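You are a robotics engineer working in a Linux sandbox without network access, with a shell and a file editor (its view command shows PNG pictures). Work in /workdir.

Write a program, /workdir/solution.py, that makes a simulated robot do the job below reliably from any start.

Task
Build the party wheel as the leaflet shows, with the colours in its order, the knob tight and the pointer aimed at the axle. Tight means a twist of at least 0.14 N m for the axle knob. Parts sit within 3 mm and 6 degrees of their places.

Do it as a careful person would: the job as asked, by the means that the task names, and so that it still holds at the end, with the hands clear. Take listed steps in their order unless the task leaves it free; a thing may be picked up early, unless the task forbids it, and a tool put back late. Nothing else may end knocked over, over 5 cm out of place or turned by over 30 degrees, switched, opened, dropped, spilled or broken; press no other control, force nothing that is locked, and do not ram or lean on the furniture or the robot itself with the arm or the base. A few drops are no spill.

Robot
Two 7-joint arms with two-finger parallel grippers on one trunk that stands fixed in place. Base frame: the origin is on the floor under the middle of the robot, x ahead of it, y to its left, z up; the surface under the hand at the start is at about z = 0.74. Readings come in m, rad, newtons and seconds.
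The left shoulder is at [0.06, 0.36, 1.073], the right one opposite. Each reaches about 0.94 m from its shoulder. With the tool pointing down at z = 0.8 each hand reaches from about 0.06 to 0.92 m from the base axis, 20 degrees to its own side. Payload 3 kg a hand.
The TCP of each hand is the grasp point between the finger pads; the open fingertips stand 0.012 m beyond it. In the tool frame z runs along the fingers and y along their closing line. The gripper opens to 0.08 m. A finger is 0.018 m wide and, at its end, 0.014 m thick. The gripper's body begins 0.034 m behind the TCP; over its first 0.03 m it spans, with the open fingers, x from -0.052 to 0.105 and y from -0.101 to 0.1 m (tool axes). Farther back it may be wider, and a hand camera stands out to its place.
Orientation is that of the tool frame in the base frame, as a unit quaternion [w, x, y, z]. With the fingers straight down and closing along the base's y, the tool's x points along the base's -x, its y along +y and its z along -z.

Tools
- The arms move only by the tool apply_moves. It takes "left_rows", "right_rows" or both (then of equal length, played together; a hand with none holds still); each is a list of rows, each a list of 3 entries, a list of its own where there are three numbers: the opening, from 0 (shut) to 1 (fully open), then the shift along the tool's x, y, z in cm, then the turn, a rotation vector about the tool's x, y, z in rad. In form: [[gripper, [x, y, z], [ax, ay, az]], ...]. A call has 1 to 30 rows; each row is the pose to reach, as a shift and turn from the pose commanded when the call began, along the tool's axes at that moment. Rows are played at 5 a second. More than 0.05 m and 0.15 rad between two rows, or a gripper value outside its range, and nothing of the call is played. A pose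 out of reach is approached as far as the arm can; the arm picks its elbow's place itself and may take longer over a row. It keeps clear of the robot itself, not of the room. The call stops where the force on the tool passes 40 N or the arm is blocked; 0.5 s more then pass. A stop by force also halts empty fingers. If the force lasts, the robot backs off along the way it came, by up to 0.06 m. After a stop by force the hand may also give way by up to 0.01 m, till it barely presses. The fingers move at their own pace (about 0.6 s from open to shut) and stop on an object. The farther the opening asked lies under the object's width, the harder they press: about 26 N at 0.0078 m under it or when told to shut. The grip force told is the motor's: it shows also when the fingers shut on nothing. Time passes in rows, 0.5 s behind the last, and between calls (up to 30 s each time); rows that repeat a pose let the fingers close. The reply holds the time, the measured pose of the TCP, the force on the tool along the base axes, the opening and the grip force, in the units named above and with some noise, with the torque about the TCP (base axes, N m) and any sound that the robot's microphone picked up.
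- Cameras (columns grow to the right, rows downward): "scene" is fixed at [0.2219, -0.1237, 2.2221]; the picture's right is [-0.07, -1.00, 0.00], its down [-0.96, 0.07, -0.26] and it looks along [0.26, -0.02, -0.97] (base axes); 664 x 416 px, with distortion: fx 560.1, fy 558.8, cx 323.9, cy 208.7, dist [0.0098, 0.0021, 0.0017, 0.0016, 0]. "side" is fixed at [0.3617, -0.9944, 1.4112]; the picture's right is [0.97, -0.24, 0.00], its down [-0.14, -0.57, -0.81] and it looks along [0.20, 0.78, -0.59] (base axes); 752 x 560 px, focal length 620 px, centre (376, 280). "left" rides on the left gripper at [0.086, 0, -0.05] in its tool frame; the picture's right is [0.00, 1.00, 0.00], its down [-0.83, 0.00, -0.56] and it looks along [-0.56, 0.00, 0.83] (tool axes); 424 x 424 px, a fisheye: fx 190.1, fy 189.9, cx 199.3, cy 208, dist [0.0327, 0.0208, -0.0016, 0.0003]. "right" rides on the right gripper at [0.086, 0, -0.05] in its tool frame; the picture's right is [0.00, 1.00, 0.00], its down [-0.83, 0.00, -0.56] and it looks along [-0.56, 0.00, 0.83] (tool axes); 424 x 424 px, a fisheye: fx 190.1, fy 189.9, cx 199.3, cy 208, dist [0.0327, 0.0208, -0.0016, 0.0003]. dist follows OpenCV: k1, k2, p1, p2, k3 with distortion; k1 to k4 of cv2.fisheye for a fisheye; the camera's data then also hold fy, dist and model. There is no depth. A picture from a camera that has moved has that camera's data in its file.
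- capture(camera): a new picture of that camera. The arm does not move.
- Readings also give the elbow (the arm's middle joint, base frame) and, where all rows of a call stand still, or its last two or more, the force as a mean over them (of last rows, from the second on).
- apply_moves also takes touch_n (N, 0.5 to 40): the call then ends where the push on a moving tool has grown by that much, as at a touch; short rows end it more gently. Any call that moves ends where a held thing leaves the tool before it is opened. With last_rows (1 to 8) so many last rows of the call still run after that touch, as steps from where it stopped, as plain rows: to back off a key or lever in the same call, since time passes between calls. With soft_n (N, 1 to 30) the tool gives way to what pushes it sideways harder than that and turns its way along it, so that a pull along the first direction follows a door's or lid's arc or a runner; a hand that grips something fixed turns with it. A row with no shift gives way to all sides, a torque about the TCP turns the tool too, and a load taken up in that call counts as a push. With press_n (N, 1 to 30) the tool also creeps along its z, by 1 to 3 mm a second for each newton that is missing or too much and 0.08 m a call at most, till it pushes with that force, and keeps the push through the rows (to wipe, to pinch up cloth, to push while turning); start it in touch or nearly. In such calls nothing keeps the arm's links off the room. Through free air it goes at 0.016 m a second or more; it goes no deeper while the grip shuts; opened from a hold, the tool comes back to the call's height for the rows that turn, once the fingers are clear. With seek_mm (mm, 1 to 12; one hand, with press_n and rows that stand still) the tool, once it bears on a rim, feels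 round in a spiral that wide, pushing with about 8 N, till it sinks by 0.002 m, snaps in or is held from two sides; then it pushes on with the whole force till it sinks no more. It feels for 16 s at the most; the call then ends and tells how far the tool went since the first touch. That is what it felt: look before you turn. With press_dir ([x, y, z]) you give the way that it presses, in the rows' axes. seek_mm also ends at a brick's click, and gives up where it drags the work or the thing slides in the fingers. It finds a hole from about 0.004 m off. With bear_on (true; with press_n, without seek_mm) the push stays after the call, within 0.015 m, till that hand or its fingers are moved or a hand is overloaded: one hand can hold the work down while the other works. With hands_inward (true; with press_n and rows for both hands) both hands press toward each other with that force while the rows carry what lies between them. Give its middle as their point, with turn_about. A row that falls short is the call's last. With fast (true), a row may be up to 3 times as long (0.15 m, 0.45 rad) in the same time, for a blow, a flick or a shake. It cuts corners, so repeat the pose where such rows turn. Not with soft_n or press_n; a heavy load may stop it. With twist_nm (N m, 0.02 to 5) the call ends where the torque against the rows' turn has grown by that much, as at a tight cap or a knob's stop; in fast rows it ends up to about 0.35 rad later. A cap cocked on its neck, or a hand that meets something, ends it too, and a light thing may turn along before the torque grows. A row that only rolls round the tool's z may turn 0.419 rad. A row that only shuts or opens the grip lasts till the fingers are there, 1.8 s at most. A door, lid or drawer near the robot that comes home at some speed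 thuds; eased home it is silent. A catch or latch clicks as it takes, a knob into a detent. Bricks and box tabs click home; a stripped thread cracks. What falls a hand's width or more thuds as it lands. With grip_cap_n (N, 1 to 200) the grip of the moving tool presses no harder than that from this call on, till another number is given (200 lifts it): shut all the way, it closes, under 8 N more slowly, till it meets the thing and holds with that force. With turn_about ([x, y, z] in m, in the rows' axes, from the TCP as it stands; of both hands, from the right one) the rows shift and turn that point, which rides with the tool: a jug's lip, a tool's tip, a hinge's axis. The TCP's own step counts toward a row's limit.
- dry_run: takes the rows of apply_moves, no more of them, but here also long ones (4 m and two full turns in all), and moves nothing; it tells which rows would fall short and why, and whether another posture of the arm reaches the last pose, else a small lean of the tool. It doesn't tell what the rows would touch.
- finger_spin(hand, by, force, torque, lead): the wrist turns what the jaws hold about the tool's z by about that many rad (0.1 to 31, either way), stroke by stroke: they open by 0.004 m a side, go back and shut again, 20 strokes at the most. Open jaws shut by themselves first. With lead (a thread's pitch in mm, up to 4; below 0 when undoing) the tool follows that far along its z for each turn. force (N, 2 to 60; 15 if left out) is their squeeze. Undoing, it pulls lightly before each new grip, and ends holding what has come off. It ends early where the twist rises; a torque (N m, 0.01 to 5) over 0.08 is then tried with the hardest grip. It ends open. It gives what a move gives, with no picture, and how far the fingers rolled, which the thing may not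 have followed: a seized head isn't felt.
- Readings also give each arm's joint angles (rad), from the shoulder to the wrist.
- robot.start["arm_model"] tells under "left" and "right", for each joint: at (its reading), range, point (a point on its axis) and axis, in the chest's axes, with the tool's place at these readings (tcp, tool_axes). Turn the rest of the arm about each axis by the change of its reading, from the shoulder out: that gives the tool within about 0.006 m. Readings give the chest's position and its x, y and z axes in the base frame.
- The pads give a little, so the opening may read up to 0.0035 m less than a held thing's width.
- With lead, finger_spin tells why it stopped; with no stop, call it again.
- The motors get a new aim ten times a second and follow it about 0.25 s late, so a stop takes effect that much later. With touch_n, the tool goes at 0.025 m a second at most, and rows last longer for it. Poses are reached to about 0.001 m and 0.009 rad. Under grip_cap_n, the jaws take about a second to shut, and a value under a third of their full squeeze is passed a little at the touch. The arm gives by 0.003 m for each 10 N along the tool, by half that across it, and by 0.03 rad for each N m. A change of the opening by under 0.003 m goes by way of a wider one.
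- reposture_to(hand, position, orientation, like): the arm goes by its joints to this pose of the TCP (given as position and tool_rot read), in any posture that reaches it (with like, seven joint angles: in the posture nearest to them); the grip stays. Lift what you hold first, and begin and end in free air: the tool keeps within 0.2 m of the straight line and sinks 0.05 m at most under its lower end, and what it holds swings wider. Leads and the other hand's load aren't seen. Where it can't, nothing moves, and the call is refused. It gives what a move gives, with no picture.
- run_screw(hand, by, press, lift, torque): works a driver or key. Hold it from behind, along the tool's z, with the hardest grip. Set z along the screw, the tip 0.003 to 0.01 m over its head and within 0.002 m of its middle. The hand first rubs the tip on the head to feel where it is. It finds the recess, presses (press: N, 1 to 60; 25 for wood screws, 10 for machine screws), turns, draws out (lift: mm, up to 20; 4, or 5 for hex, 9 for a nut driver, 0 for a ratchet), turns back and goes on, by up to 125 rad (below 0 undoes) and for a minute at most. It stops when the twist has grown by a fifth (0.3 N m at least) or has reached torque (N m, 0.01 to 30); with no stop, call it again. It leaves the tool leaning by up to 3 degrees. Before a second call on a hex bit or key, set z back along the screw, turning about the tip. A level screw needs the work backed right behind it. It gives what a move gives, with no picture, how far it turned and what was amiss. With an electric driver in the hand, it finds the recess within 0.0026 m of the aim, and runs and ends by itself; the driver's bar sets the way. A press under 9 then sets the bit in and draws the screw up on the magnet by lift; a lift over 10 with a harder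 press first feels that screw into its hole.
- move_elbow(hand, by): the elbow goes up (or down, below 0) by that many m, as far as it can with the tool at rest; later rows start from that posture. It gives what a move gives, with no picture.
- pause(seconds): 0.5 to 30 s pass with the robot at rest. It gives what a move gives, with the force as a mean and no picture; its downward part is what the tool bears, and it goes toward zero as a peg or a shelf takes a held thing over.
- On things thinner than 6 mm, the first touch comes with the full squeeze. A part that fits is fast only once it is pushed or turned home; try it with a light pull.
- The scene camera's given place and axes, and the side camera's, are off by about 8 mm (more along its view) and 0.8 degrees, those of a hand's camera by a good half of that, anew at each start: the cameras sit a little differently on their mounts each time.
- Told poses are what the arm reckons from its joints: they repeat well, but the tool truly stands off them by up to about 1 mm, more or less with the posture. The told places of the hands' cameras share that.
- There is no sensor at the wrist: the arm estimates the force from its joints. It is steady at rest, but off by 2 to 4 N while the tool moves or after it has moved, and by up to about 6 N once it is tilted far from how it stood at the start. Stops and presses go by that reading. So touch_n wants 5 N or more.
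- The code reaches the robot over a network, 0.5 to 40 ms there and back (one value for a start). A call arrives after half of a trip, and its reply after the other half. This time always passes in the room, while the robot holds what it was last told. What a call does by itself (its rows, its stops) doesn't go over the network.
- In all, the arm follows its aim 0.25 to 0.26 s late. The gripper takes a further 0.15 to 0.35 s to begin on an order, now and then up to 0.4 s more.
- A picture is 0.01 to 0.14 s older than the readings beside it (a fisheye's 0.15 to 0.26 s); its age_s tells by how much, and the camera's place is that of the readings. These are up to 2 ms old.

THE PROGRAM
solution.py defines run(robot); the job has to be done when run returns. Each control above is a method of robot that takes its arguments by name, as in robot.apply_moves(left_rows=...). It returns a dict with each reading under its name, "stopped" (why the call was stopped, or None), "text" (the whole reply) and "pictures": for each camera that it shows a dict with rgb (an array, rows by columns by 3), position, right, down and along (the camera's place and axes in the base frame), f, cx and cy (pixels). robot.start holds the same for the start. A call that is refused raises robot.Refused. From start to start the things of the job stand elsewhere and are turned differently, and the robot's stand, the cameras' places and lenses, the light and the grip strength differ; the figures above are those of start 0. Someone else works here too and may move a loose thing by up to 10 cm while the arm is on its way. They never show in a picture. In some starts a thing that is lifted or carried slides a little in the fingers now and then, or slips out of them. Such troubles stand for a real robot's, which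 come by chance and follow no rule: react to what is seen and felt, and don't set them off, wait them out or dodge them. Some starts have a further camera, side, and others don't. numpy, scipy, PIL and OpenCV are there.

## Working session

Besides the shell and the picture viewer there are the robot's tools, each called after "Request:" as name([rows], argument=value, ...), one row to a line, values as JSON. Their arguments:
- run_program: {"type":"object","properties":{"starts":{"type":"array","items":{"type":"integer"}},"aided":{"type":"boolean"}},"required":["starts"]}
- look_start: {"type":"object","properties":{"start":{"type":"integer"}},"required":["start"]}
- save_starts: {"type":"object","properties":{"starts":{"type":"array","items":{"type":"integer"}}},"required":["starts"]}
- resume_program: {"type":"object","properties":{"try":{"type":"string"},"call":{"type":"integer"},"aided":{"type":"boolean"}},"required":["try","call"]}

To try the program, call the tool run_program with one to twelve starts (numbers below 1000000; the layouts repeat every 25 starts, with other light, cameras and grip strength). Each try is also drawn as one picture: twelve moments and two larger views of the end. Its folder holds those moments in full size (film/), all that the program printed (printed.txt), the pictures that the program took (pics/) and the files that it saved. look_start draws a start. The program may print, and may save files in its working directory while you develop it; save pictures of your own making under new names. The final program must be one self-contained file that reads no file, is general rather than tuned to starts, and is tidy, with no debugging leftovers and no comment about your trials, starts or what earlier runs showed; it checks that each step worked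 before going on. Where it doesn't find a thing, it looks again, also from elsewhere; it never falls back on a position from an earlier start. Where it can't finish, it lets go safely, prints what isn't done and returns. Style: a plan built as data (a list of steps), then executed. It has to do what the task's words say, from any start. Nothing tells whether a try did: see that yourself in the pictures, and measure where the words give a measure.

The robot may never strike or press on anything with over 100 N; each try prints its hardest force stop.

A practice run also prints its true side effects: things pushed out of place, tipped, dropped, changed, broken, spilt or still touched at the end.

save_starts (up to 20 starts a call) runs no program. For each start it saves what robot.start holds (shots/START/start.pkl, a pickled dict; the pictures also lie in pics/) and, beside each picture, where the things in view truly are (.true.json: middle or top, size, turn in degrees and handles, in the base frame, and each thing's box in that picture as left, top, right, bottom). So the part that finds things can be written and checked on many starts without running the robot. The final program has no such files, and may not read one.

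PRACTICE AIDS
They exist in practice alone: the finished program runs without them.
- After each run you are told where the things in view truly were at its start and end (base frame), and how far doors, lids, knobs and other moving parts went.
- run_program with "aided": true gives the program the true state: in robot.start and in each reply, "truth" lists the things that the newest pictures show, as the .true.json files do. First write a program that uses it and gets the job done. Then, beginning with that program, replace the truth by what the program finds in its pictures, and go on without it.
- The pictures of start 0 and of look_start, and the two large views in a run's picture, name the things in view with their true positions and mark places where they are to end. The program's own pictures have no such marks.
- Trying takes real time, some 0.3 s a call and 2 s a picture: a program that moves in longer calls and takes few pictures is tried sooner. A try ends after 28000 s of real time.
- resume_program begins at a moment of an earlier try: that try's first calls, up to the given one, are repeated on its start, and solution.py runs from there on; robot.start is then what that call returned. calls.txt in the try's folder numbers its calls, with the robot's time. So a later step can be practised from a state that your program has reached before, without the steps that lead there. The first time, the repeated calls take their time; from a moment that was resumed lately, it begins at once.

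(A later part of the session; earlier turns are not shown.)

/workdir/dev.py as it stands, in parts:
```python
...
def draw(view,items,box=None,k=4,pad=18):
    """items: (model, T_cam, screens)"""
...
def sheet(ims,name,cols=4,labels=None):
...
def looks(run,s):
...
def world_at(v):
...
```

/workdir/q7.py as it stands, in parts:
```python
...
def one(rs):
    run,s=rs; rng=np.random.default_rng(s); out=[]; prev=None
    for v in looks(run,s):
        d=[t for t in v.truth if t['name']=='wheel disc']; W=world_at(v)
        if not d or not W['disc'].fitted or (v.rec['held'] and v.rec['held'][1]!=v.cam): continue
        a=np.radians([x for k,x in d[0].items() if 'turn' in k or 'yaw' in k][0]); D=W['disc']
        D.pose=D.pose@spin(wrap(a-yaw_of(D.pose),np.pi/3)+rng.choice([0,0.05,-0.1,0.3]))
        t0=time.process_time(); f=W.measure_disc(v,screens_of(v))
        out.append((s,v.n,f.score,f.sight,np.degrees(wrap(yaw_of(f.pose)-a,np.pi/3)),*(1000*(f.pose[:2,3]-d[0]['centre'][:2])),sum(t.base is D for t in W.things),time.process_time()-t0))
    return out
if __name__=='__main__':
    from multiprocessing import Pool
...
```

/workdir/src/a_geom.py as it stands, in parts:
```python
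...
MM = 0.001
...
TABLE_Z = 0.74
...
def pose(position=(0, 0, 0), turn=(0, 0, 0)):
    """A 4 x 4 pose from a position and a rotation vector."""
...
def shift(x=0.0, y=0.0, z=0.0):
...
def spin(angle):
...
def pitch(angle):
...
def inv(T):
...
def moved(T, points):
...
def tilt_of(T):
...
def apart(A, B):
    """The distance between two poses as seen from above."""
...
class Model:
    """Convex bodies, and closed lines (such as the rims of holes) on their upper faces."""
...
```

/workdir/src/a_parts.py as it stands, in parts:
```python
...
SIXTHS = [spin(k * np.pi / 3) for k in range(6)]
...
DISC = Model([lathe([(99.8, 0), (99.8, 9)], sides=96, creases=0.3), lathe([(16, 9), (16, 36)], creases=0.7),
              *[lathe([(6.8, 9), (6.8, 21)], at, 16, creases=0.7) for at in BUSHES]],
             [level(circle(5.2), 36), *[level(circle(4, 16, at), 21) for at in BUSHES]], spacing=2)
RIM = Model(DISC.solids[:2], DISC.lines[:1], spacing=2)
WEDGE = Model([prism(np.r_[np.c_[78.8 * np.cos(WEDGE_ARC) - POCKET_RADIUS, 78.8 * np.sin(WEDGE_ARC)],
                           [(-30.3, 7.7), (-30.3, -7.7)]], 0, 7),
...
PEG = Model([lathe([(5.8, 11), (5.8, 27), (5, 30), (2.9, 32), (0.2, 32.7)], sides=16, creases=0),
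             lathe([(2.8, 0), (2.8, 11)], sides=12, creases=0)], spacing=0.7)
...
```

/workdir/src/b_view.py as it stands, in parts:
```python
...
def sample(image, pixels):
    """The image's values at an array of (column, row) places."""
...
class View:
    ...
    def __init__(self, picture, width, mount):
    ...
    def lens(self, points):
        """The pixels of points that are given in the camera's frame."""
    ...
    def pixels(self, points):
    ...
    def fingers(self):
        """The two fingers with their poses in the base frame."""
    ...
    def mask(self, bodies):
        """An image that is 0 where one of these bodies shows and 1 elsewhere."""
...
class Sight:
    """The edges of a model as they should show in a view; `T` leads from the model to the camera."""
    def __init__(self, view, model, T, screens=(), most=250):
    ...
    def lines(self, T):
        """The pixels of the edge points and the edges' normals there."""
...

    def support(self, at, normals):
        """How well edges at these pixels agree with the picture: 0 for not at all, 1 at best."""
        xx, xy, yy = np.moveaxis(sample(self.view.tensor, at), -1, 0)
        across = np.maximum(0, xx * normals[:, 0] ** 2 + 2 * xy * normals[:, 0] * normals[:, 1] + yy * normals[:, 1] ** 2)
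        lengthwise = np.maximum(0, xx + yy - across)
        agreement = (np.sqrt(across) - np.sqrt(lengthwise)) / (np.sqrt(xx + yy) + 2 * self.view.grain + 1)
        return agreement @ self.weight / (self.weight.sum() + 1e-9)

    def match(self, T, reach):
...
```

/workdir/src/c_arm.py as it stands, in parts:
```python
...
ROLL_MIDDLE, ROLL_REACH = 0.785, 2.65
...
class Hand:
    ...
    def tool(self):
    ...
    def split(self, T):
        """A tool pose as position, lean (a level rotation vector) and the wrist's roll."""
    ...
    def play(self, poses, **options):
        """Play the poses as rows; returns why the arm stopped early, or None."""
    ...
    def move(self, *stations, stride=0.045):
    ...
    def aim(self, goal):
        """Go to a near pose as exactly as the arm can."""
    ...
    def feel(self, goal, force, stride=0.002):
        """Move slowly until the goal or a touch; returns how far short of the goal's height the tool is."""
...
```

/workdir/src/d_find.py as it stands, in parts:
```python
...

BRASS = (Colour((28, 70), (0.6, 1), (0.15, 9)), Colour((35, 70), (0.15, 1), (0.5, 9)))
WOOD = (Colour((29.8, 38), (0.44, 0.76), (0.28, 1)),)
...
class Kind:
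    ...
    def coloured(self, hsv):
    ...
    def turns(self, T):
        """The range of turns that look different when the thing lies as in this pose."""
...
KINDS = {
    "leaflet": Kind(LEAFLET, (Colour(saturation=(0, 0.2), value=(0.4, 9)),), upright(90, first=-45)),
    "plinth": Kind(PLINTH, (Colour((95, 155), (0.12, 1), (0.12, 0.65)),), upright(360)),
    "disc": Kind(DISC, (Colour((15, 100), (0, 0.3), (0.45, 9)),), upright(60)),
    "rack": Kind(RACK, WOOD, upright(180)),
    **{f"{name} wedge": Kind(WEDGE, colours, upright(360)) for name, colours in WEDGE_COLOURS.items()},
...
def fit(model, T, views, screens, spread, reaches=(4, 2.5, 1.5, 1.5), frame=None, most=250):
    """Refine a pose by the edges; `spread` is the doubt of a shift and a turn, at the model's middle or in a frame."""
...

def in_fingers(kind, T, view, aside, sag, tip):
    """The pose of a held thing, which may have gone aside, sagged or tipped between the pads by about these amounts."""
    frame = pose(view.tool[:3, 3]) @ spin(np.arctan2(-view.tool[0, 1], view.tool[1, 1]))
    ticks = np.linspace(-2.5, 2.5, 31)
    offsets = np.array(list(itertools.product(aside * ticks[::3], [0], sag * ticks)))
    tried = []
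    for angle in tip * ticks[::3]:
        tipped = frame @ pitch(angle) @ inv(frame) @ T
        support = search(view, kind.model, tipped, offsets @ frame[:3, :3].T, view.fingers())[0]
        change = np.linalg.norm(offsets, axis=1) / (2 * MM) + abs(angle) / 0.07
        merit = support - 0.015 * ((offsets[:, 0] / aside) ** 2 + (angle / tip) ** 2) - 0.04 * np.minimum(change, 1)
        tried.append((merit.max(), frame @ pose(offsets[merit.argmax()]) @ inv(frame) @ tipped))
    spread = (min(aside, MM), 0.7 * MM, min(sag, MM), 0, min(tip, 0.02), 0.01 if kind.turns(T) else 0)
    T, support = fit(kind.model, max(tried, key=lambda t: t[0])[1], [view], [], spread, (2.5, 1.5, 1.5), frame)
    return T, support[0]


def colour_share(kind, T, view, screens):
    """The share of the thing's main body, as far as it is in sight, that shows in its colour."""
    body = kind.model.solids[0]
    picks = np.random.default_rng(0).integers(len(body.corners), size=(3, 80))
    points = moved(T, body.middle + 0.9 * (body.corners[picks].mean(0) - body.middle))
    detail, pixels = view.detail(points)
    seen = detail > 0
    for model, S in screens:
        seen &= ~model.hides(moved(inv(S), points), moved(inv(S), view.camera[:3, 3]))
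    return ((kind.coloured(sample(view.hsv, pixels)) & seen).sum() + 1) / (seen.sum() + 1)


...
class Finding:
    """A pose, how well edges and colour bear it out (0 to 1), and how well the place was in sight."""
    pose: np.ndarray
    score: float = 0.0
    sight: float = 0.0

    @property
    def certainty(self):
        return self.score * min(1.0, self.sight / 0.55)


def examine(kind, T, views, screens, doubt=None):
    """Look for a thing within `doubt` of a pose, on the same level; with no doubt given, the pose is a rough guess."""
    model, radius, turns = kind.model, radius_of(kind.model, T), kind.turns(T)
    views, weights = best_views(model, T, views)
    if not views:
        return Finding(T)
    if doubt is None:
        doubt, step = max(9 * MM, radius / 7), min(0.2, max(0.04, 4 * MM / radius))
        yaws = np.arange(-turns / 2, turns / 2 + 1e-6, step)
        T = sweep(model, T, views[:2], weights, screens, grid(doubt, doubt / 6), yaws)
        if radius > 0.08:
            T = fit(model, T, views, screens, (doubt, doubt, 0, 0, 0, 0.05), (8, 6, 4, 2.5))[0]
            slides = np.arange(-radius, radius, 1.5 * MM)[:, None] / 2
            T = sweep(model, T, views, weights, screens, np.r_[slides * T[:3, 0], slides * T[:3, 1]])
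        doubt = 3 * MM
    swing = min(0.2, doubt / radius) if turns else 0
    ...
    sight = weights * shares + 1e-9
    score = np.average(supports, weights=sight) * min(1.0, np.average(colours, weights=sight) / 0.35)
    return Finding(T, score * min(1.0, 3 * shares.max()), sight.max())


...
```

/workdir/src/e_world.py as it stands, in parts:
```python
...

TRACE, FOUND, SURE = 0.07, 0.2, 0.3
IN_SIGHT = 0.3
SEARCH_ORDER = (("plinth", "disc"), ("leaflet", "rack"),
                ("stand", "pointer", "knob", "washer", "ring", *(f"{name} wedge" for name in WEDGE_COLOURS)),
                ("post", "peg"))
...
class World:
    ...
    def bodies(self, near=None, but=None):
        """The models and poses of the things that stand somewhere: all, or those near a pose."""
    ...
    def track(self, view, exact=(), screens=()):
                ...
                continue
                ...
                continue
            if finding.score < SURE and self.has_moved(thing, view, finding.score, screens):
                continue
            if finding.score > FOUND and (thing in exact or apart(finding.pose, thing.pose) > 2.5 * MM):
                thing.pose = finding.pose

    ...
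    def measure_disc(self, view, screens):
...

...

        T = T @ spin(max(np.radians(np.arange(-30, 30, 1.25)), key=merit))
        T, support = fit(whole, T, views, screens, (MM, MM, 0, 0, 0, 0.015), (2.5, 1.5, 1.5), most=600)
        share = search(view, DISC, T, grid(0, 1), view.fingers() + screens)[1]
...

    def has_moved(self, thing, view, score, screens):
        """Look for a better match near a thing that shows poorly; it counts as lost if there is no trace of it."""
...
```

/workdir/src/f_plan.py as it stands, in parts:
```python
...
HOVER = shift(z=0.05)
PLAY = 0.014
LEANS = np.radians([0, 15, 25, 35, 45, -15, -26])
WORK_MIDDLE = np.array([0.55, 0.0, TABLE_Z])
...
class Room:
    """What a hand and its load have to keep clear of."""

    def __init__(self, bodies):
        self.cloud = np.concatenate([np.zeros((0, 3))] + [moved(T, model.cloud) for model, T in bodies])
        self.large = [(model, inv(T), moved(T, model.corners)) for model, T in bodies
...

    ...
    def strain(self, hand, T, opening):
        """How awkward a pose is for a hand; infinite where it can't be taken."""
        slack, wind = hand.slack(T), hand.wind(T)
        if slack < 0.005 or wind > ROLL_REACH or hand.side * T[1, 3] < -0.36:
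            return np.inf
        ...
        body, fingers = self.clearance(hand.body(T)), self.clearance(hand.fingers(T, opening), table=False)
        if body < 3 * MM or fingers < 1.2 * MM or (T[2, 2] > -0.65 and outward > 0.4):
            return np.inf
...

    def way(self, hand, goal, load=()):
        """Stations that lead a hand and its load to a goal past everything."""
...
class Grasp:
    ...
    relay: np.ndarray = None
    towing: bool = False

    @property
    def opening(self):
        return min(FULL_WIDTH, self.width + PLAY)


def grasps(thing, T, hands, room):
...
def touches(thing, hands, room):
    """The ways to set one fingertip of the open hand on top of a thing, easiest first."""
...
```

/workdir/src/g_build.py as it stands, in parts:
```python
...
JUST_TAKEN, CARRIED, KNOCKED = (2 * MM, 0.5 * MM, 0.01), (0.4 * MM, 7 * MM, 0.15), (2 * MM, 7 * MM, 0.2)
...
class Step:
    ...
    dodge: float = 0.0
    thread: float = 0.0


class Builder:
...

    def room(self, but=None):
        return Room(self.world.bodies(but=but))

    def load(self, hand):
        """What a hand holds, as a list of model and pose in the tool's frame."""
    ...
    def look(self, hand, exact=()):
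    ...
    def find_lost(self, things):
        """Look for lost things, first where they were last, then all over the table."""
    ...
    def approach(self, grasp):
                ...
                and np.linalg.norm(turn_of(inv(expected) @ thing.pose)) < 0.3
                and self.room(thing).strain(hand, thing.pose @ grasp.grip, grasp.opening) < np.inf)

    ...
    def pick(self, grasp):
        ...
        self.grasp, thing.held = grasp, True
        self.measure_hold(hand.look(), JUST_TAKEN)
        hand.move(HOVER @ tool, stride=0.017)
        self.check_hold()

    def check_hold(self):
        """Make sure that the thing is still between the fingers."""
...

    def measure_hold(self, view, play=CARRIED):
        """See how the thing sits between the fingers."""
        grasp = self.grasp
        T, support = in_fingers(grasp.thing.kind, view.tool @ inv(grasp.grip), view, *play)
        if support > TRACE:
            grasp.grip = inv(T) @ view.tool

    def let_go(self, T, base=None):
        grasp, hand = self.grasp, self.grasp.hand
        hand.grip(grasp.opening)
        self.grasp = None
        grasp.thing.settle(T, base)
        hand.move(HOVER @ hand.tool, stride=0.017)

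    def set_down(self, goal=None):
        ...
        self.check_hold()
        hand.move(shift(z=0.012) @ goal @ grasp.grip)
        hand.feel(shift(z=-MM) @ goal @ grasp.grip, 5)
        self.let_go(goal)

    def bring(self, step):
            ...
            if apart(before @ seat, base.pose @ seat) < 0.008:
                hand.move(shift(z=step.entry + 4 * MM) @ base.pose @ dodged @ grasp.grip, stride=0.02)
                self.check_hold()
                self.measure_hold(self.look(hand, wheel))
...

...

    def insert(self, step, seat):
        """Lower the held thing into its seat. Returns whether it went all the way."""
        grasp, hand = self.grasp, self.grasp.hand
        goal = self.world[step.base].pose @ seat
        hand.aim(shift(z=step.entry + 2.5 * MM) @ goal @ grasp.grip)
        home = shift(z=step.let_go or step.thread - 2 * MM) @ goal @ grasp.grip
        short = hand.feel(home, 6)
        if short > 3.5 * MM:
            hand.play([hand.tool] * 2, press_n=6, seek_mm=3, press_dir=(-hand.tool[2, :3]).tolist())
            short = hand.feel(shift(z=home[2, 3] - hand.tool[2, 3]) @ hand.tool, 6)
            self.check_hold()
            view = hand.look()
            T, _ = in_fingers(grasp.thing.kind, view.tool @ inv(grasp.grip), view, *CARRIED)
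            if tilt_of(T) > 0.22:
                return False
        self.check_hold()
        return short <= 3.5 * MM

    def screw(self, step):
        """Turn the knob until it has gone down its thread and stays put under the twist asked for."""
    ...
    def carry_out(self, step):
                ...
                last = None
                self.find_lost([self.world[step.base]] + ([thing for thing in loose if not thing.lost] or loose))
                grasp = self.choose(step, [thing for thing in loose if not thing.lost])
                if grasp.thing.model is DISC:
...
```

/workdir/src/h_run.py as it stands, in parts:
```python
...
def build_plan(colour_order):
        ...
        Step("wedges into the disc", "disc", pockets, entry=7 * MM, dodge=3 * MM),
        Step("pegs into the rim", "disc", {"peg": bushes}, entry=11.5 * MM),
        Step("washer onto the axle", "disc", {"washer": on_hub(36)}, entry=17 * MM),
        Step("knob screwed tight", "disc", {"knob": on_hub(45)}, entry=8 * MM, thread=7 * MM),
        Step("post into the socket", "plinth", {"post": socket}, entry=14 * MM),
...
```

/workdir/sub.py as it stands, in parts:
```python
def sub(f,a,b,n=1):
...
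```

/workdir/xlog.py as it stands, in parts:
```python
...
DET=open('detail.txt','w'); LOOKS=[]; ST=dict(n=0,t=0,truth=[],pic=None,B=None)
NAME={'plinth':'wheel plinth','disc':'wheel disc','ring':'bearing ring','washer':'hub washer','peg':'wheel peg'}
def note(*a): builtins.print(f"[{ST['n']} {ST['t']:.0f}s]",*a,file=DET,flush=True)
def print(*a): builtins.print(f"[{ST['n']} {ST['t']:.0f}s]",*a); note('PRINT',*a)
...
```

```bash
cd /workdir && cat > q8.py <<'EOF'
from dev import *
import sys
NAME={'plinth':'wheel plinth','disc':'wheel disc','ring':'bearing ring','washer':'hub washer','peg':'wheel peg'}
def cases(rs):
    out=[]
    for run,s in rs:
        k=0; base=None
        for v in looks(run,s):
            h=v.rec['held']
            if not h: k=0; continue
            if h[1]!=v.cam: continue
            k+=1; kind=KINDS[h[0]]; m=kind.model; mid=(m.corners.min(0)+m.corners.max(0))/2
            tr=[t for t in v.truth if t['name']==NAME.get(h[0],h[0])]
            if not tr: continue
            t=min(tr,key=lambda t:np.linalg.norm(moved(v.tool@inv(h[2]),mid)-t['centre']))
            if k==2: base=h[2]
            if k in(2,3):
                v.hsv; v.past_fingers
                v.rec=None; v.truth=None
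                out.append((s,v.n,k,h[0],v,v.tool@inv(base),np.array(t['centre']),t['tilt'],mid))
    return out
def report(C,f,show=True):
    E=[]
    for s,n,k,name,v,T,c,tilt,mid in C:
        S,sup=f(KINDS[name],T,v,*CARRIED)
        e=1000*(moved(S,mid)-c); e0=1000*(moved(T,mid)-c); dt=np.degrees(tilt_of(S))-tilt
        E.append((name=='peg',e[2],dt))
        if show and (abs(e[2])>2 or abs(dt)>2.5): print(s,n,k,name,'%.2f'%sup,'z before %.1f after %.1f'%(e0[2],e[2]),'tilt true',tilt,'est %.0f'%np.degrees(tilt_of(S)))
    E=np.array(E)
    for p in (1,0): r=E[E[:,0]==p]; print('peg' if p else 'other',len(r),'z',np.percentile(abs(r[:,1]),[50,90,100]).round(1),'tilt',np.percentile(abs(r[:,2]),[50,90,100]).round(1))
def variant(wc,wy,pen=0.04,pa=0.015,refine=True):
  def f(kind, T, view, aside, sag, tip):
    frame = pose(view.tool[:3, 3]) @ spin(np.arctan2(-view.tool[0, 1], view.tool[1, 1]))
    ticks = np.linspace(-2.5, 2.5, 31)
    offsets = np.array(list(itertools.product(aside * ticks[::5], [0], sag * np.linspace(-2.5,2.5,51))))
    tried = []; C=inv(view.camera); col=cv2.GaussianBlur(kind.coloured(view.hsv).astype(np.float32),(0,0),0.8)
    for angle in tip * ticks[::3]:
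        tipped = frame @ pitch(angle) @ inv(frame) @ T
        sight=Sight(view,kind.model,C@tipped,[(m,C@S) for m,S in view.fingers()],200)
        at0,nm=sight.lines(C@tipped)
        if wy: sight.weight=sight.weight*(0.15+np.abs(nm[:,1]))
        at=view.lens(moved(C@tipped,sight.points)+(offsets@(C@frame)[:3,:3].T)[:,None])
        support=sight.support(at,nm)
        if wc:
            inside=view.mask([(kind.model,tipped)]) 
            side=sample(inside,at0+3*nm)-sample(inside,at0-3*nm)
            w=sight.weight*side
            support=support+wc*(sample(col,at-2*nm)-sample(col,at+2*nm))@w/(np.abs(w).sum()+1e-9)
        change = np.linalg.norm(offsets, axis=1) / (2 * MM) + abs(angle) / 0.07
        merit = support - pa * ((offsets[:, 0] / aside) ** 2 + (angle / tip) ** 2) - pen * np.minimum(change, 1)
        tried.append((merit.max(), frame @ pose(offsets[merit.argmax()]) @ inv(frame) @ tipped))
    spread = (min(aside, MM), 0.7 * MM, min(sag, MM), 0, min(tip, 0.02), 0.01 if kind.turns(T) else 0)
    T, support = fit(kind.model, max(tried, key=lambda t: t[0])[1], [view], [], spread, (2.5, 1.5, 1.5), frame)
    return T, support[0]
  return f
if __name__=='__main__':
    C=cases([(20,s) for s in (110,125,130,133,138,149)])
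    print('now'); report(C,in_fingers)
    for a in ((0,1),(0.4,0),(0.4,1),(0.4,1,0.1),(0.8,1,0.12)):
        print(a); report(C,variant(*a))
EOF
OMP_NUM_THREADS=1 python q8.py
```

```text
now
110 238 2 peg 0.28 z before 4.8 after 3.8 tilt true 0 est 0
110 240 3 peg 0.38 z before 4.0 after -4.5 tilt true 0 est 9
125 295 2 peg 0.44 z before 1.1 after 1.1 tilt true 0 est 3
125 297 3 peg 0.30 z before 1.2 after -11.2 tilt true 4 est 8
130 266 3 peg 0.21 z before -0.6 after -1.3 tilt true 0 est 4
130 287 3 peg 0.27 z before -0.5 after -0.8 tilt true 1 est 4
130 303 2 peg 0.35 z before 0.4 after -0.2 tilt true 1 est 4
130 335 2 peg 0.30 z before 0.0 after 1.1 tilt true 1 est 4
138 196 2 peg 0.28 z before 0.1 after -0.2 tilt true 0 est 4
138 234 3 peg 0.27 z before 0.2 after -6.2 tilt true 0 est 4
149 214 2 red wedge 0.33 z before 2.3 after -4.6 tilt true 4 est 5
149 216 3 red wedge 0.36 z before 2.7 after -1.6 tilt true 8 est 5
149 248 2 peg 0.38 z before 0.3 after -0.2 tilt true 0 est 4
peg 74 z [ 0.4  0.9 11.2] tilt [0.6 2.9 8.8]
other 100 z [0.3 0.9 4.6] tilt [0.6 1.  3.3]
(0, 1)
110 238 2 peg 0.28 z before 4.8 after 3.5 tilt true 0 est 1
110 240 3 peg 0.38 z before 4.0 after -4.6 tilt true 0 est 9
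125 295 2 peg 0.44 z before 1.1 after 0.3 tilt true 0 est 4
125 297 3 peg 0.31 z before 1.2 after -12.1 tilt true 4 est 7
130 303 2 peg 0.35 z before 0.4 after -0.3 tilt true 1 est 4
138 160 2 yellow wedge 0.56 z before 2.6 after -0.9 tilt true 4 est 8
138 196 2 peg 0.28 z before 0.1 after -0.3 tilt true 0 est 4
138 234 3 peg 0.28 z before 0.2 after -4.6 tilt true 0 est 0
138 269 3 peg 0.31 z before 0.8 after 0.1 tilt true 1 est 13
149 216 3 red wedge 0.37 z before 2.7 after -1.2 tilt true 8 est 5
149 248 2 peg 0.38 z before 0.3 after -0.3 tilt true 0 est 4
peg 74 z [ 0.3  0.8 12.1] tilt [ 0.5  1.1 12. ]
other 100 z [0.3 0.9 1.5] tilt [0.6 1.1 4.1]
(0.4, 0)
110 240 3 peg 0.44 z before 4.0 after 1.6 tilt true 0 est 10
125 295 2 peg 0.44 z before 1.1 after 0.3 tilt true 0 est 4
125 297 3 peg 0.36 z before 1.2 after -1.1 tilt true 4 est 12
130 33 2 ring 0.68 z before 0.5 after -3.3 tilt true 0 est 9
130 35 3 ring 0.66 z before -0.1 after -3.9 tilt true 1 est 8
130 179 3 peg 0.32 z before -0.4 after -0.7 tilt true 0 est 3
130 202 3 peg 0.30 z before 0.5 after 0.2 tilt true 1 est 7
130 303 2 peg 0.35 z before 0.4 after -0.3 tilt true 1 est 4
130 305 3 peg 0.27 z before 0.4 after -0.4 tilt true 3 est 0
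130 335 2 peg 0.29 z before 0.0 after 0.1 tilt true 1 est 4
130 337 3 peg 0.23 z before -0.5 after -0.6 tilt true 5 est 13
133 218 3 peg 0.33 z before 0.3 after -0.1 tilt true 0 est 4
138 36 2 ring 0.59 z before 0.6 after -1.0 tilt true 0 est 3
138 196 2 peg 0.28 z before 0.1 after -0.7 tilt true 0 est 4
138 234 3 peg 0.26 z before 0.2 after -4.6 tilt true 0 est 14
149 216 3 red wedge 0.36 z before 2.7 after -1.7 tilt true 8 est 5
149 248 2 peg 0.38 z before 0.3 after -0.3 tilt true 0 est 4
peg 74 z [0.4 0.8 4.6] tilt [ 0.6  3.6 13.7]
other 100 z [0.3 0.9 3.9] tilt [0.6 1.1 9. ]
(0.4, 1)
110 145 2 green wedge 0.61 z before 0.5 after 0.5 tilt true 1 est 4
110 240 3 peg 0.42 z before 4.0 after 0.8 tilt true 0 est 13
125 295 2 peg 0.44 z before 1.1 after 0.3 tilt true 0 est 4
125 297 3 peg 0.36 z before 1.2 after -1.1 tilt true 4 est 12
130 33 2 ring 0.68 z before 0.5 after -3.3 tilt true 0 est 9
130 35 3 ring 0.66 z before -0.1 after -3.9 tilt true 1 est 8
130 179 3 peg 0.32 z before -0.4 after -0.7 tilt true 0 est 3
130 202 3 peg 0.30 z before 0.5 after -0.1 tilt true 1 est 4
130 303 2 peg 0.35 z before 0.4 after -0.3 tilt true 1 est 4
130 305 3 peg 0.27 z before 0.4 after -0.4 tilt true 3 est 0
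130 335 2 peg 0.29 z before 0.0 after 0.1 tilt true 1 est 4
130 337 3 peg 0.23 z before -0.5 after -0.6 tilt true 5 est 13
133 218 3 peg 0.33 z before 0.3 after -0.1 tilt true 0 est 4
138 196 2 peg 0.28 z before 0.1 after -0.7 tilt true 0 est 4
138 234 3 peg 0.22 z before 0.2 after 2.9 tilt true 0 est 22
138 250 2 peg 0.39 z before 0.3 after -0.2 tilt true 0 est 4
149 216 3 red wedge 0.37 z before 2.7 after -1.2 tilt true 8 est 5
149 248 2 peg 0.38 z before 0.3 after -0.3 tilt true 0 est 4
peg 74 z [0.4 0.8 2.9] tilt [ 0.6  3.6 21.7]
other 100 z [0.3 0.9 3.9] tilt [0.6 1.1 9. ]
(0.4, 1, 0.1)
110 238 2 peg 0.28 z before 4.8 after 3.5 tilt true 0 est 1
110 240 3 peg 0.42 z before 4.0 after 0.8 tilt true 0 est 13
125 295 2 peg 0.44 z before 1.1 after 0.3 tilt true 0 est 4
125 297 3 peg 0.36 z before 1.2 after -1.1 tilt true 4 est 12
130 303 2 peg 0.35 z before 0.4 after -0.3 tilt true 1 est 4
138 196 2 peg 0.28 z before 0.1 after -0.7 tilt true 0 est 4
138 234 3 peg 0.22 z before 0.2 after 2.9 tilt true 0 est 22
149 216 3 red wedge 0.37 z before 2.7 after -1.2 tilt true 8 est 5
149 248 2 peg 0.38 z before 0.3 after -0.3 tilt true 0 est 4
peg 74 z [0.3 0.8 3.5] tilt [ 0.5  1.1 21.7]
other 100 z [0.3 0.9 1.5] tilt [0.6 1.  2.9]
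(0.8, 1, 0.12)
110 238 2 peg 0.36 z before 4.8 after 3.3 tilt true 0 est 22
110 240 3 peg 0.43 z before 4.0 after 0.3 tilt true 0 est 13
125 295 2 peg 0.41 z before 1.1 after -0.1 tilt true 0 est 4
125 297 3 peg 0.36 z before 1.2 after -1.1 tilt true 4 est 12
130 35 3 ring 0.64 z before -0.1 after -4.2 tilt true 1 est 8
130 303 2 peg 0.35 z before 0.4 after -0.3 tilt true 1 est 4
130 305 3 peg 0.27 z before 0.4 after -0.4 tilt true 3 est 0
130 337 3 peg 0.23 z before -0.5 after -0.6 tilt true 5 est 13
138 196 2 peg 0.28 z before 0.1 after -1.4 tilt true 0 est 4
138 234 3 peg 0.22 z before 0.2 after 2.9 tilt true 0 est 22
149 216 3 red wedge 0.37 z before 2.7 after -1.2 tilt true 8 est 5
149 248 2 peg 0.38 z before 0.3 after -0.5 tilt true 0 est 4
peg 74 z [0.4 0.8 3.3] tilt [ 0.6  3.3 21.7]
other 100 z [0.3 0.9 4.2] tilt [0.6 1.1 7. ]
```

```bash
cd /workdir && cat > q9.py <<'EOF'
from dev import *
import sys
ims=[];lab=[]
for a in sys.argv[1:]:
    run,s,n=map(int,a.split(':')); L=looks(run,s); v=at(L,n); h=v.rec['held']; C=inv(v.camera)
    p=v.pixels(v.tool[:3,3])
    ims.append(draw(v,[(KINDS[h[0]].model,C@v.tool@inv(h[2]),())],box=(p[0]-45,p[1]-62,90),k=315)); lab.append(a)
sheet(ims,'v/a.png',4,lab)
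EOF
OMP_NUM_THREADS=1 python q9.py 20:110:235 20:110:238 20:110:240 20:125:295 20:125:297 20:130:303 20:138:196 20:138:234
```

```text
(no output)
```

View /workdir/v/a.png

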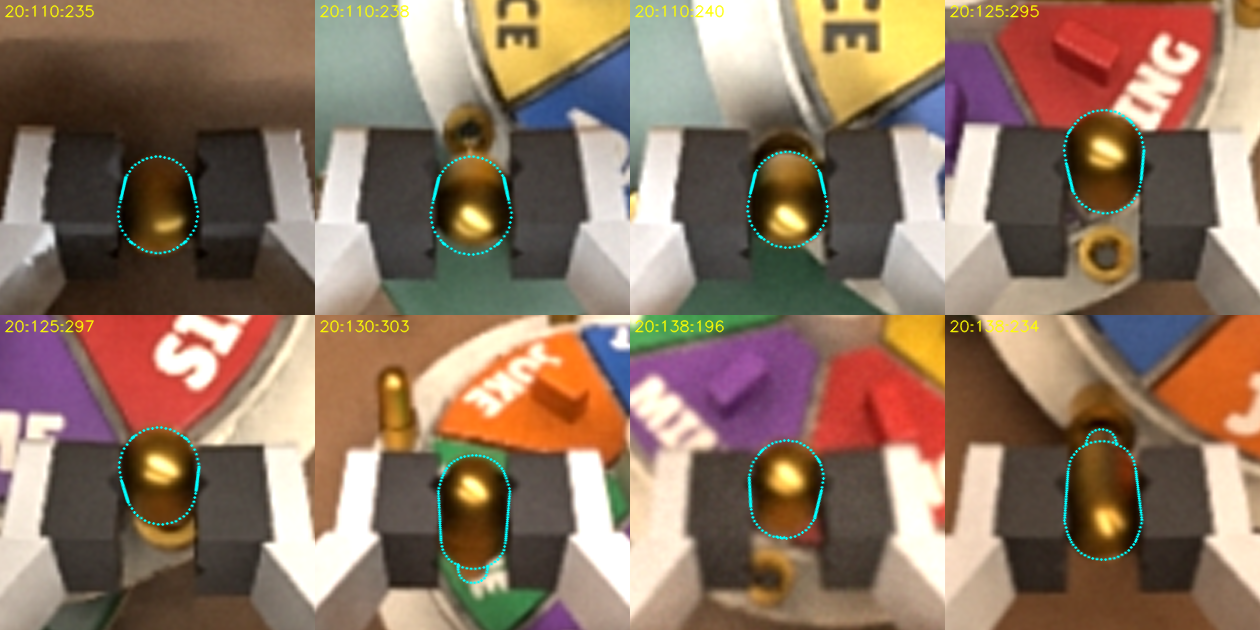

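```bash
cd /workdir && grep -H "LOST" runs/020_start*/detail.txt | sed 's/runs.020_start//; s/.detail.txt//' | python3 -c "
import sys,re
for l in sys.stdin:
    print(l[:14],[p.strip() for p in l[14:].split(';') if 'LOST' in p])
" | cut -c1-170 | head -30; cat > q10.py <<'EOF'
from dev import *
import sys
ims=[];lab=[]
for a in sys.argv[1:]:
    run,s,n=map(int,a.split(':')[:3]); L=looks(run,s); v=at(L,n); W=world_at(v); C=inv(v.camera); only=a.split(':')[3:]
    ims.append(draw(v,[(t.model,C@t.pose,()) for t in W.things if t.place is not None and not t.lost and not t.held and (not only or t.name in only)],box=(0,0,424),k=424)); lab.append(a)
sheet(ims,'v/a.png',3,lab)
EOF
```

```text
110:[205 338s] ['look right stand s0.03 d0.0/0.0 LOST']
110:[247 411s] ['look left rack s0.03 d0.0/0.0 LOST']
125:[221 371s] ['look left rack s0.05 d0.0/0.0 LOST']
149:[343 621s] ['look right peg s0.00 d0.0/0.0 LOST err[ 25.7   6.3 -47.2] tilt 0']
```

```bash
cd /workdir && OMP_NUM_THREADS=1 python q10.py 20:110:205:stand 20:110:247:rack 20:125:221:rack
```

```text
(no output)
```

View /workdir/v/a.png

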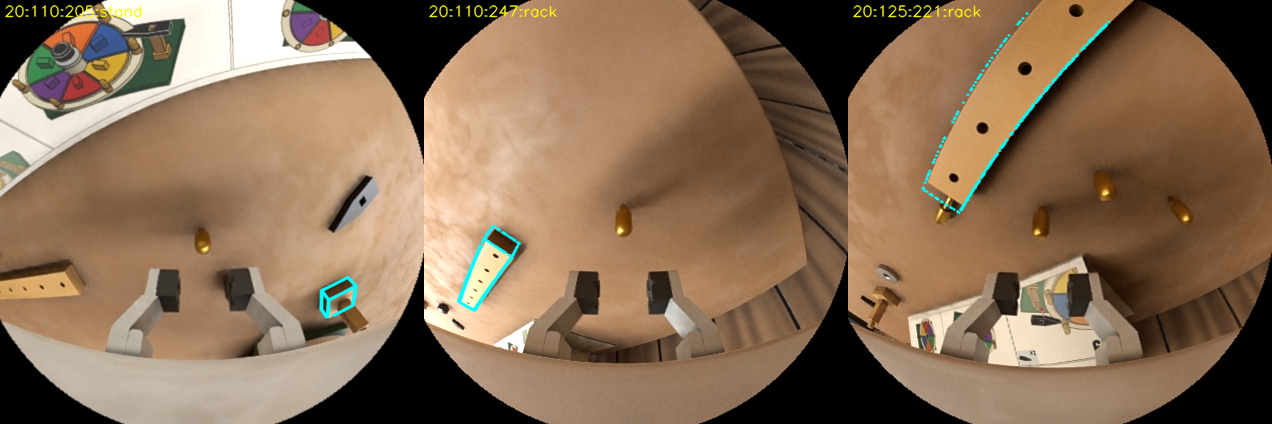

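```bash
cd /workdir && cat > xtmp.py <<'EOF'
from sub import sub
def block(f,a,b,new):
    s=open('src/'+f).read(); i=s.index(a); j=s.index(b,i); open('src/'+f,'w').write(s[:i]+new+s[j:])
block('d_find.py','def in_fingers(','def colour_share(','''def in_fingers(kind, T, view, play, behind=()):
    """The pose of a held thing that may have gone aside, sagged and tipped between the pads by about `play`.

    The edges of the bodies `behind` it are not taken for its own.
    """
    (aside, sag, tip), camera = play, inv(view.camera)
    frame = pose(view.tool[:3, 3]) @ spin(np.arctan2(-view.tool[0, 1], view.tool[1, 1]))
    offsets = np.array(list(itertools.product(aside * np.linspace(-2.5, 2.5, 7), [0], sag * np.linspace(-2.5, 2.5, 51))))
    coloured = cv2.GaussianBlur(kind.coloured(view.hsv).astype(np.float32), (0, 0), 0.8)
    clear, tried = view.mask(behind), []
    for angle in tip * np.linspace(-2.5, 2.5, 11):
        tipped = frame @ pitch(angle) @ inv(frame) @ T
        sight = Sight(view, kind.model, camera @ tipped, [(m, camera @ S) for m, S in view.fingers()], 200)
        at, normals = sight.lines(camera @ tipped)
        outside, weight = view.mask([(kind.model, tipped)]), sight.weight * (0.15 + np.abs(normals[:, 1]))
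        outward = sample(outside, at + 3 * normals) - sample(outside, at - 3 * normals)
        at = view.lens(moved(camera @ tipped, sight.points) + (offsets @ (camera @ frame)[:3, :3].T)[:, None])
        contrast = outward * (sample(coloured, at - 2 * normals) - sample(coloured, at + 2 * normals))
        support = (sample(clear, at) * (sight.agreement(at, normals) + 0.4 * contrast)) @ weight / (weight.sum() + 1e-9)
        change = np.linalg.norm(offsets, axis=1) / (2.5 * MM) + abs(angle) / 0.1
        merit = support - 0.02 * ((offsets[:, 0] / aside) ** 2 + (angle / tip) ** 2) - 0.09 * np.minimum(change, 1)
        tried.append((merit.max(), frame @ pose(offsets[merit.argmax()]) @ inv(frame) @ tipped))
    spread = (min(aside, MM), 0.7 * MM, min(sag, 0.7 * MM), 0, min(tip, 0.015), 0.01 if kind.turns(T) else 0)
    fitted, support = fit(kind.model, max(tried, key=lambda t: t[0])[1], [view], [], spread, (2.5, 1.5, 1.5), frame)
    return fitted if support[0] > TRACE else T


''')
sub('b_view.py','''    def support(self, at, normals):
        """How well edges at these pixels agree with the picture: 0 for not at all, 1 at best."""
''','''    def agreement(self, at, normals):
        """How well each edge at these pixels agrees with the picture: 0 for not at all, 1 at best."""
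''')
sub('b_view.py','''        agreement = (np.sqrt(across) - np.sqrt(lengthwise)) / (np.sqrt(xx + yy) + 2 * self.view.grain + 1)
        return agreement @ self.weight / (self.weight.sum() + 1e-9)
''','''        return (np.sqrt(across) - np.sqrt(lengthwise)) / (np.sqrt(xx + yy) + 2 * self.view.grain + 1)

    def support(self, at, normals):
        return self.agreement(at, normals) @ self.weight / (self.weight.sum() + 1e-9)
''')
sub('e_world.py','''TRACE, FOUND, SURE = 0.07, 0.2, 0.3
IN_SIGHT = 0.3
''','')
sub('d_find.py','''BRASS = (''','''TRACE, FOUND, SURE = 0.07, 0.2, 0.3
IN_SIGHT, CLOSE_UP = 0.3, 0.85
FAIR_SHARE = 0.35
BRASS = (''')
sub('d_find.py','& seen).sum() + 1) / (seen.sum() + 1)','& seen).sum() + FAIR_SHARE) / (seen.sum() + 1)')
sub('d_find.py','''    sight: float = 0.0
''','''    sight: float = 0.0
    edges: float = 0.0
''')
sub('d_find.py','''    score = np.average(supports, weights=sight) * min(1.0, np.average(colours, weights=sight) / 0.35)
    return Finding(T, score * min(1.0, 3 * shares.max()), sight.max())''','''    edges = np.average(supports, weights=sight) * min(1.0, 3 * shares.max())
    return Finding(T, edges * min(1.0, np.average(colours, weights=sight) / FAIR_SHARE), sight.max(), edges)''')
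sub('e_world.py','''            if finding.score < SURE and self.has_moved(thing, view, finding.score, screens):
                continue
            if finding.score > FOUND and (thing in exact or apart(finding.pose, thing.pose) > 2.5 * MM):
''','''            score = max(finding.score, finding.edges - 0.15)
            if score < SURE and self.has_moved(thing, view, score, screens):
                continue
            if score > FOUND and (thing in exact or finding.sight > CLOSE_UP):
''')
sub('e_world.py','''        T, support = fit(whole, T,''','''        wedges = [thing for thing in self.things if thing.base is disc and thing.model is WEDGE]
        shown = [sum(colour_share(wedge.kind, T @ sixth @ wedge.place, view, screens) for wedge in wedges) for sixth in SIXTHS]
        if max(shown) > 2 * shown[0] + 0.4:
            T = T @ SIXTHS[np.argmax(shown)]
        T, support = fit(whole, T,''')
sub('a_parts.py','''WEDGE = Model(''','''BUSH_RING = Model(DISC.solids[2:], spacing=10)
WEDGE = Model(''')
# lenient goals
sub('f_plan.py','''    def __init__(self, bodies):
        self.cloud''','''    def __init__(self, bodies, leeway=0.0):
        self.leeway = leeway
        self.cloud''')
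sub('f_plan.py','''        if slack < 0.005 or wind > ROLL_REACH or hand.side * T[1, 3] < -0.36:''','''        if slack < 0.005 - self.leeway or wind > ROLL_REACH + 50 * self.leeway or hand.side * T[1, 3] < -0.36 - 5 * self.leeway:''')
sub('f_plan.py','''        if body < 3 * MM or fingers < 1.2 * MM or (T[2, 2] > -0.65 and outward > 0.4):''','''        if min(body - 3 * MM, fingers - 1.2 * MM) < -self.leeway or (T[2, 2] > 50 * self.leeway - 0.65 and outward > 0.4):''')
sub('f_plan.py','''    towing: bool = False
''','''    towing: bool = False
    taken: np.ndarray = None

    def sag(self, T):
        """How much lower than at first the thing now hangs in the fingers, when it has this pose."""
        return (T @ (self.grip - self.taken))[2, 3]
''')
sub('f_plan.py','''PLAY = 0.014
''','''PLAY, LEEWAY = 0.014, 0.0015
''')
sub('g_build.py','''    def room(self, but=None):
        return Room(self.world.bodies(but=but))
''','''    def room(self, but=None):
        """The things on the table. A hand that holds something may come a little closer to its limits."""
        return Room(self.world.bodies(but=but), LEEWAY if self.grasp else 0.0)
''')
sub('g_build.py','''                and self.room(thing).strain(hand, thing.pose @ grasp.grip, grasp.opening) < np.inf)''','''                and Room(self.world.bodies(but=thing), LEEWAY / 2).strain(hand, thing.pose @ grasp.grip, grasp.opening) < np.inf)''')
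sub('g_build.py','''        self.measure_hold(hand.look(), JUST_TAKEN)
''','''        self.measure_hold(hand.look(), JUST_TAKEN)
        grasp.taken = grasp.grip
''')
block('g_build.py','    def measure_hold','    def let_go','''    def measure_hold(self, view, play=CARRIED):
        """See how the thing sits between the fingers."""
        grasp = self.grasp
        behind = [(BUSH_RING, self.world["disc"].pose)] if grasp.thing.model is PEG else []
        grasp.grip = inv(in_fingers(grasp.thing.kind, view.tool @ inv(grasp.grip), view, play, behind)) @ view.tool

    def lower(self, T, force, extra=0.0):
        """Lower the held thing until it touches. Returns how far above this pose that is."""
        grasp, tool = self.grasp, T @ self.grasp.grip
        grasp.hand.feel(shift(z=-max(0, grasp.sag(T)) - extra) @ tool, force)
        return grasp.hand.tool[2, 3] - tool[2, 3]

''')
sub('g_build.py','''        hand.move(shift(z=0.012) @ goal @ grasp.grip)
        hand.feel(shift(z=-MM) @ goal @ grasp.grip, 5)
''','''        self.measure_hold(self.look(hand))
        hand.move(shift(z=0.015) @ goal @ grasp.grip)
        self.lower(goal, 5, 2 * MM)
''')
sub('g_build.py','''                hand.move(shift(z=step.entry + 4 * MM) @ base.pose @ dodged @ grasp.grip, stride=0.02)
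''','''                hand.feel(shift(z=step.entry + 4 * MM) @ base.pose @ dodged @ grasp.grip, 8, 0.005)
''')
block('g_build.py','    def insert','    def screw','''    def insert(self, step, seat):
        """Lower the held thing into its seat. Returns whether it went all the way."""
        grasp, hand, goal = self.grasp, self.grasp.hand, self.world[step.base].pose @ seat
        hand.aim(shift(z=step.entry + 3 * MM) @ goal @ grasp.grip)
        goal = shift(z=step.let_go + step.thread) @ goal
        close = max(3 * MM, step.loose_from - grasp.sag(goal))
        if self.lower(goal, 6, 2 * MM) > close:
            hand.play([hand.tool] * 2, press_n=6, seek_mm=3, press_dir=(-hand.tool[2, :3]).tolist())
            self.check_hold()
            found = pose((hand.tool - goal @ grasp.grip)[:3, 3] * (1, 1, 0)) @ goal
            if self.lower(found, 6, 2 * MM) > close:
                return False
            self.measure_hold(hand.look())
        self.check_hold()
        return tilt_of(hand.tool @ inv(grasp.grip)) < 0.22

''')
sub('g_build.py','''    thread: float = 0.0
''','''    thread: float = 0.0
    loose_from: float = 0.0
''')
sub('h_run.py','entry=11.5 * MM)','entry=11.5 * MM, loose_from=8 * MM)')
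sub('h_run.py','thread=7 * MM','thread=6 * MM')
sub('g_build.py','''                self.find_lost([self.world[step.base]] + ([thing for thing in loose if not thing.lost] or loose))
''','''                self.find_lost([self.world[step.base]] + [thing for thing in loose if thing.place is not None])
                self.find_lost(loose)
''')
EOF
python xtmp.py; cat > q11.py <<'EOF'
from dev import *
from q8 import cases, report, NAME
import q8
DP={}
for s in (110,125,130,133,138,149):
    for v in looks(20,s):
        d=[t for t in v.truth if t['name']=='wheel disc']
        if d: DP[s,v.n]=shift(*d[0]['centre'][:2],TABLE_Z+0.028)@spin(np.radians([x for k,x in d[0].items() if 'turn' in k or 'yaw' in k][0]))
C=cases([(20,s) for s in (110,125,130,133,138,149)]); K={id(c[4]):(c[0],c[1]) for c in C}
report(C,lambda kind,T,v,*p:(in_fingers(kind,T,v,p,[(BUSH_RING,DP[K[id(v)]])] if kind.model is PEG and K[id(v)] in DP else []),0))
EOF
OMP_NUM_THREADS=1 python q11.py
```

```text
110 238 2 peg 0.00 z before 4.8 after 3.2 tilt true 0 est 0
110 240 3 peg 0.00 z before 4.0 after 0.6 tilt true 0 est 4
125 248 3 peg 0.00 z before -0.2 after -0.3 tilt true 1 est 4
125 295 2 peg 0.00 z before 1.1 after 0.2 tilt true 0 est 4
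130 264 2 peg 0.00 z before -0.8 after 2.6 tilt true 1 est 4
130 303 2 peg 0.00 z before 0.4 after -0.3 tilt true 1 est 4
133 90 2 red wedge 0.00 z before 2.5 after -0.9 tilt true 5 est 1
138 196 2 peg 0.00 z before 0.1 after -0.9 tilt true 0 est 4
149 216 3 red wedge 0.00 z before 2.7 after -1.5 tilt true 8 est 5
149 250 3 peg 0.00 z before -0.2 after -2.4 tilt true 3 est 9
peg 74 z [0.3 0.9 3.2] tilt [0.4 0.9 6.2]
other 100 z [0.3 0.8 1.5] tilt [0.6 0.9 3.6]
```

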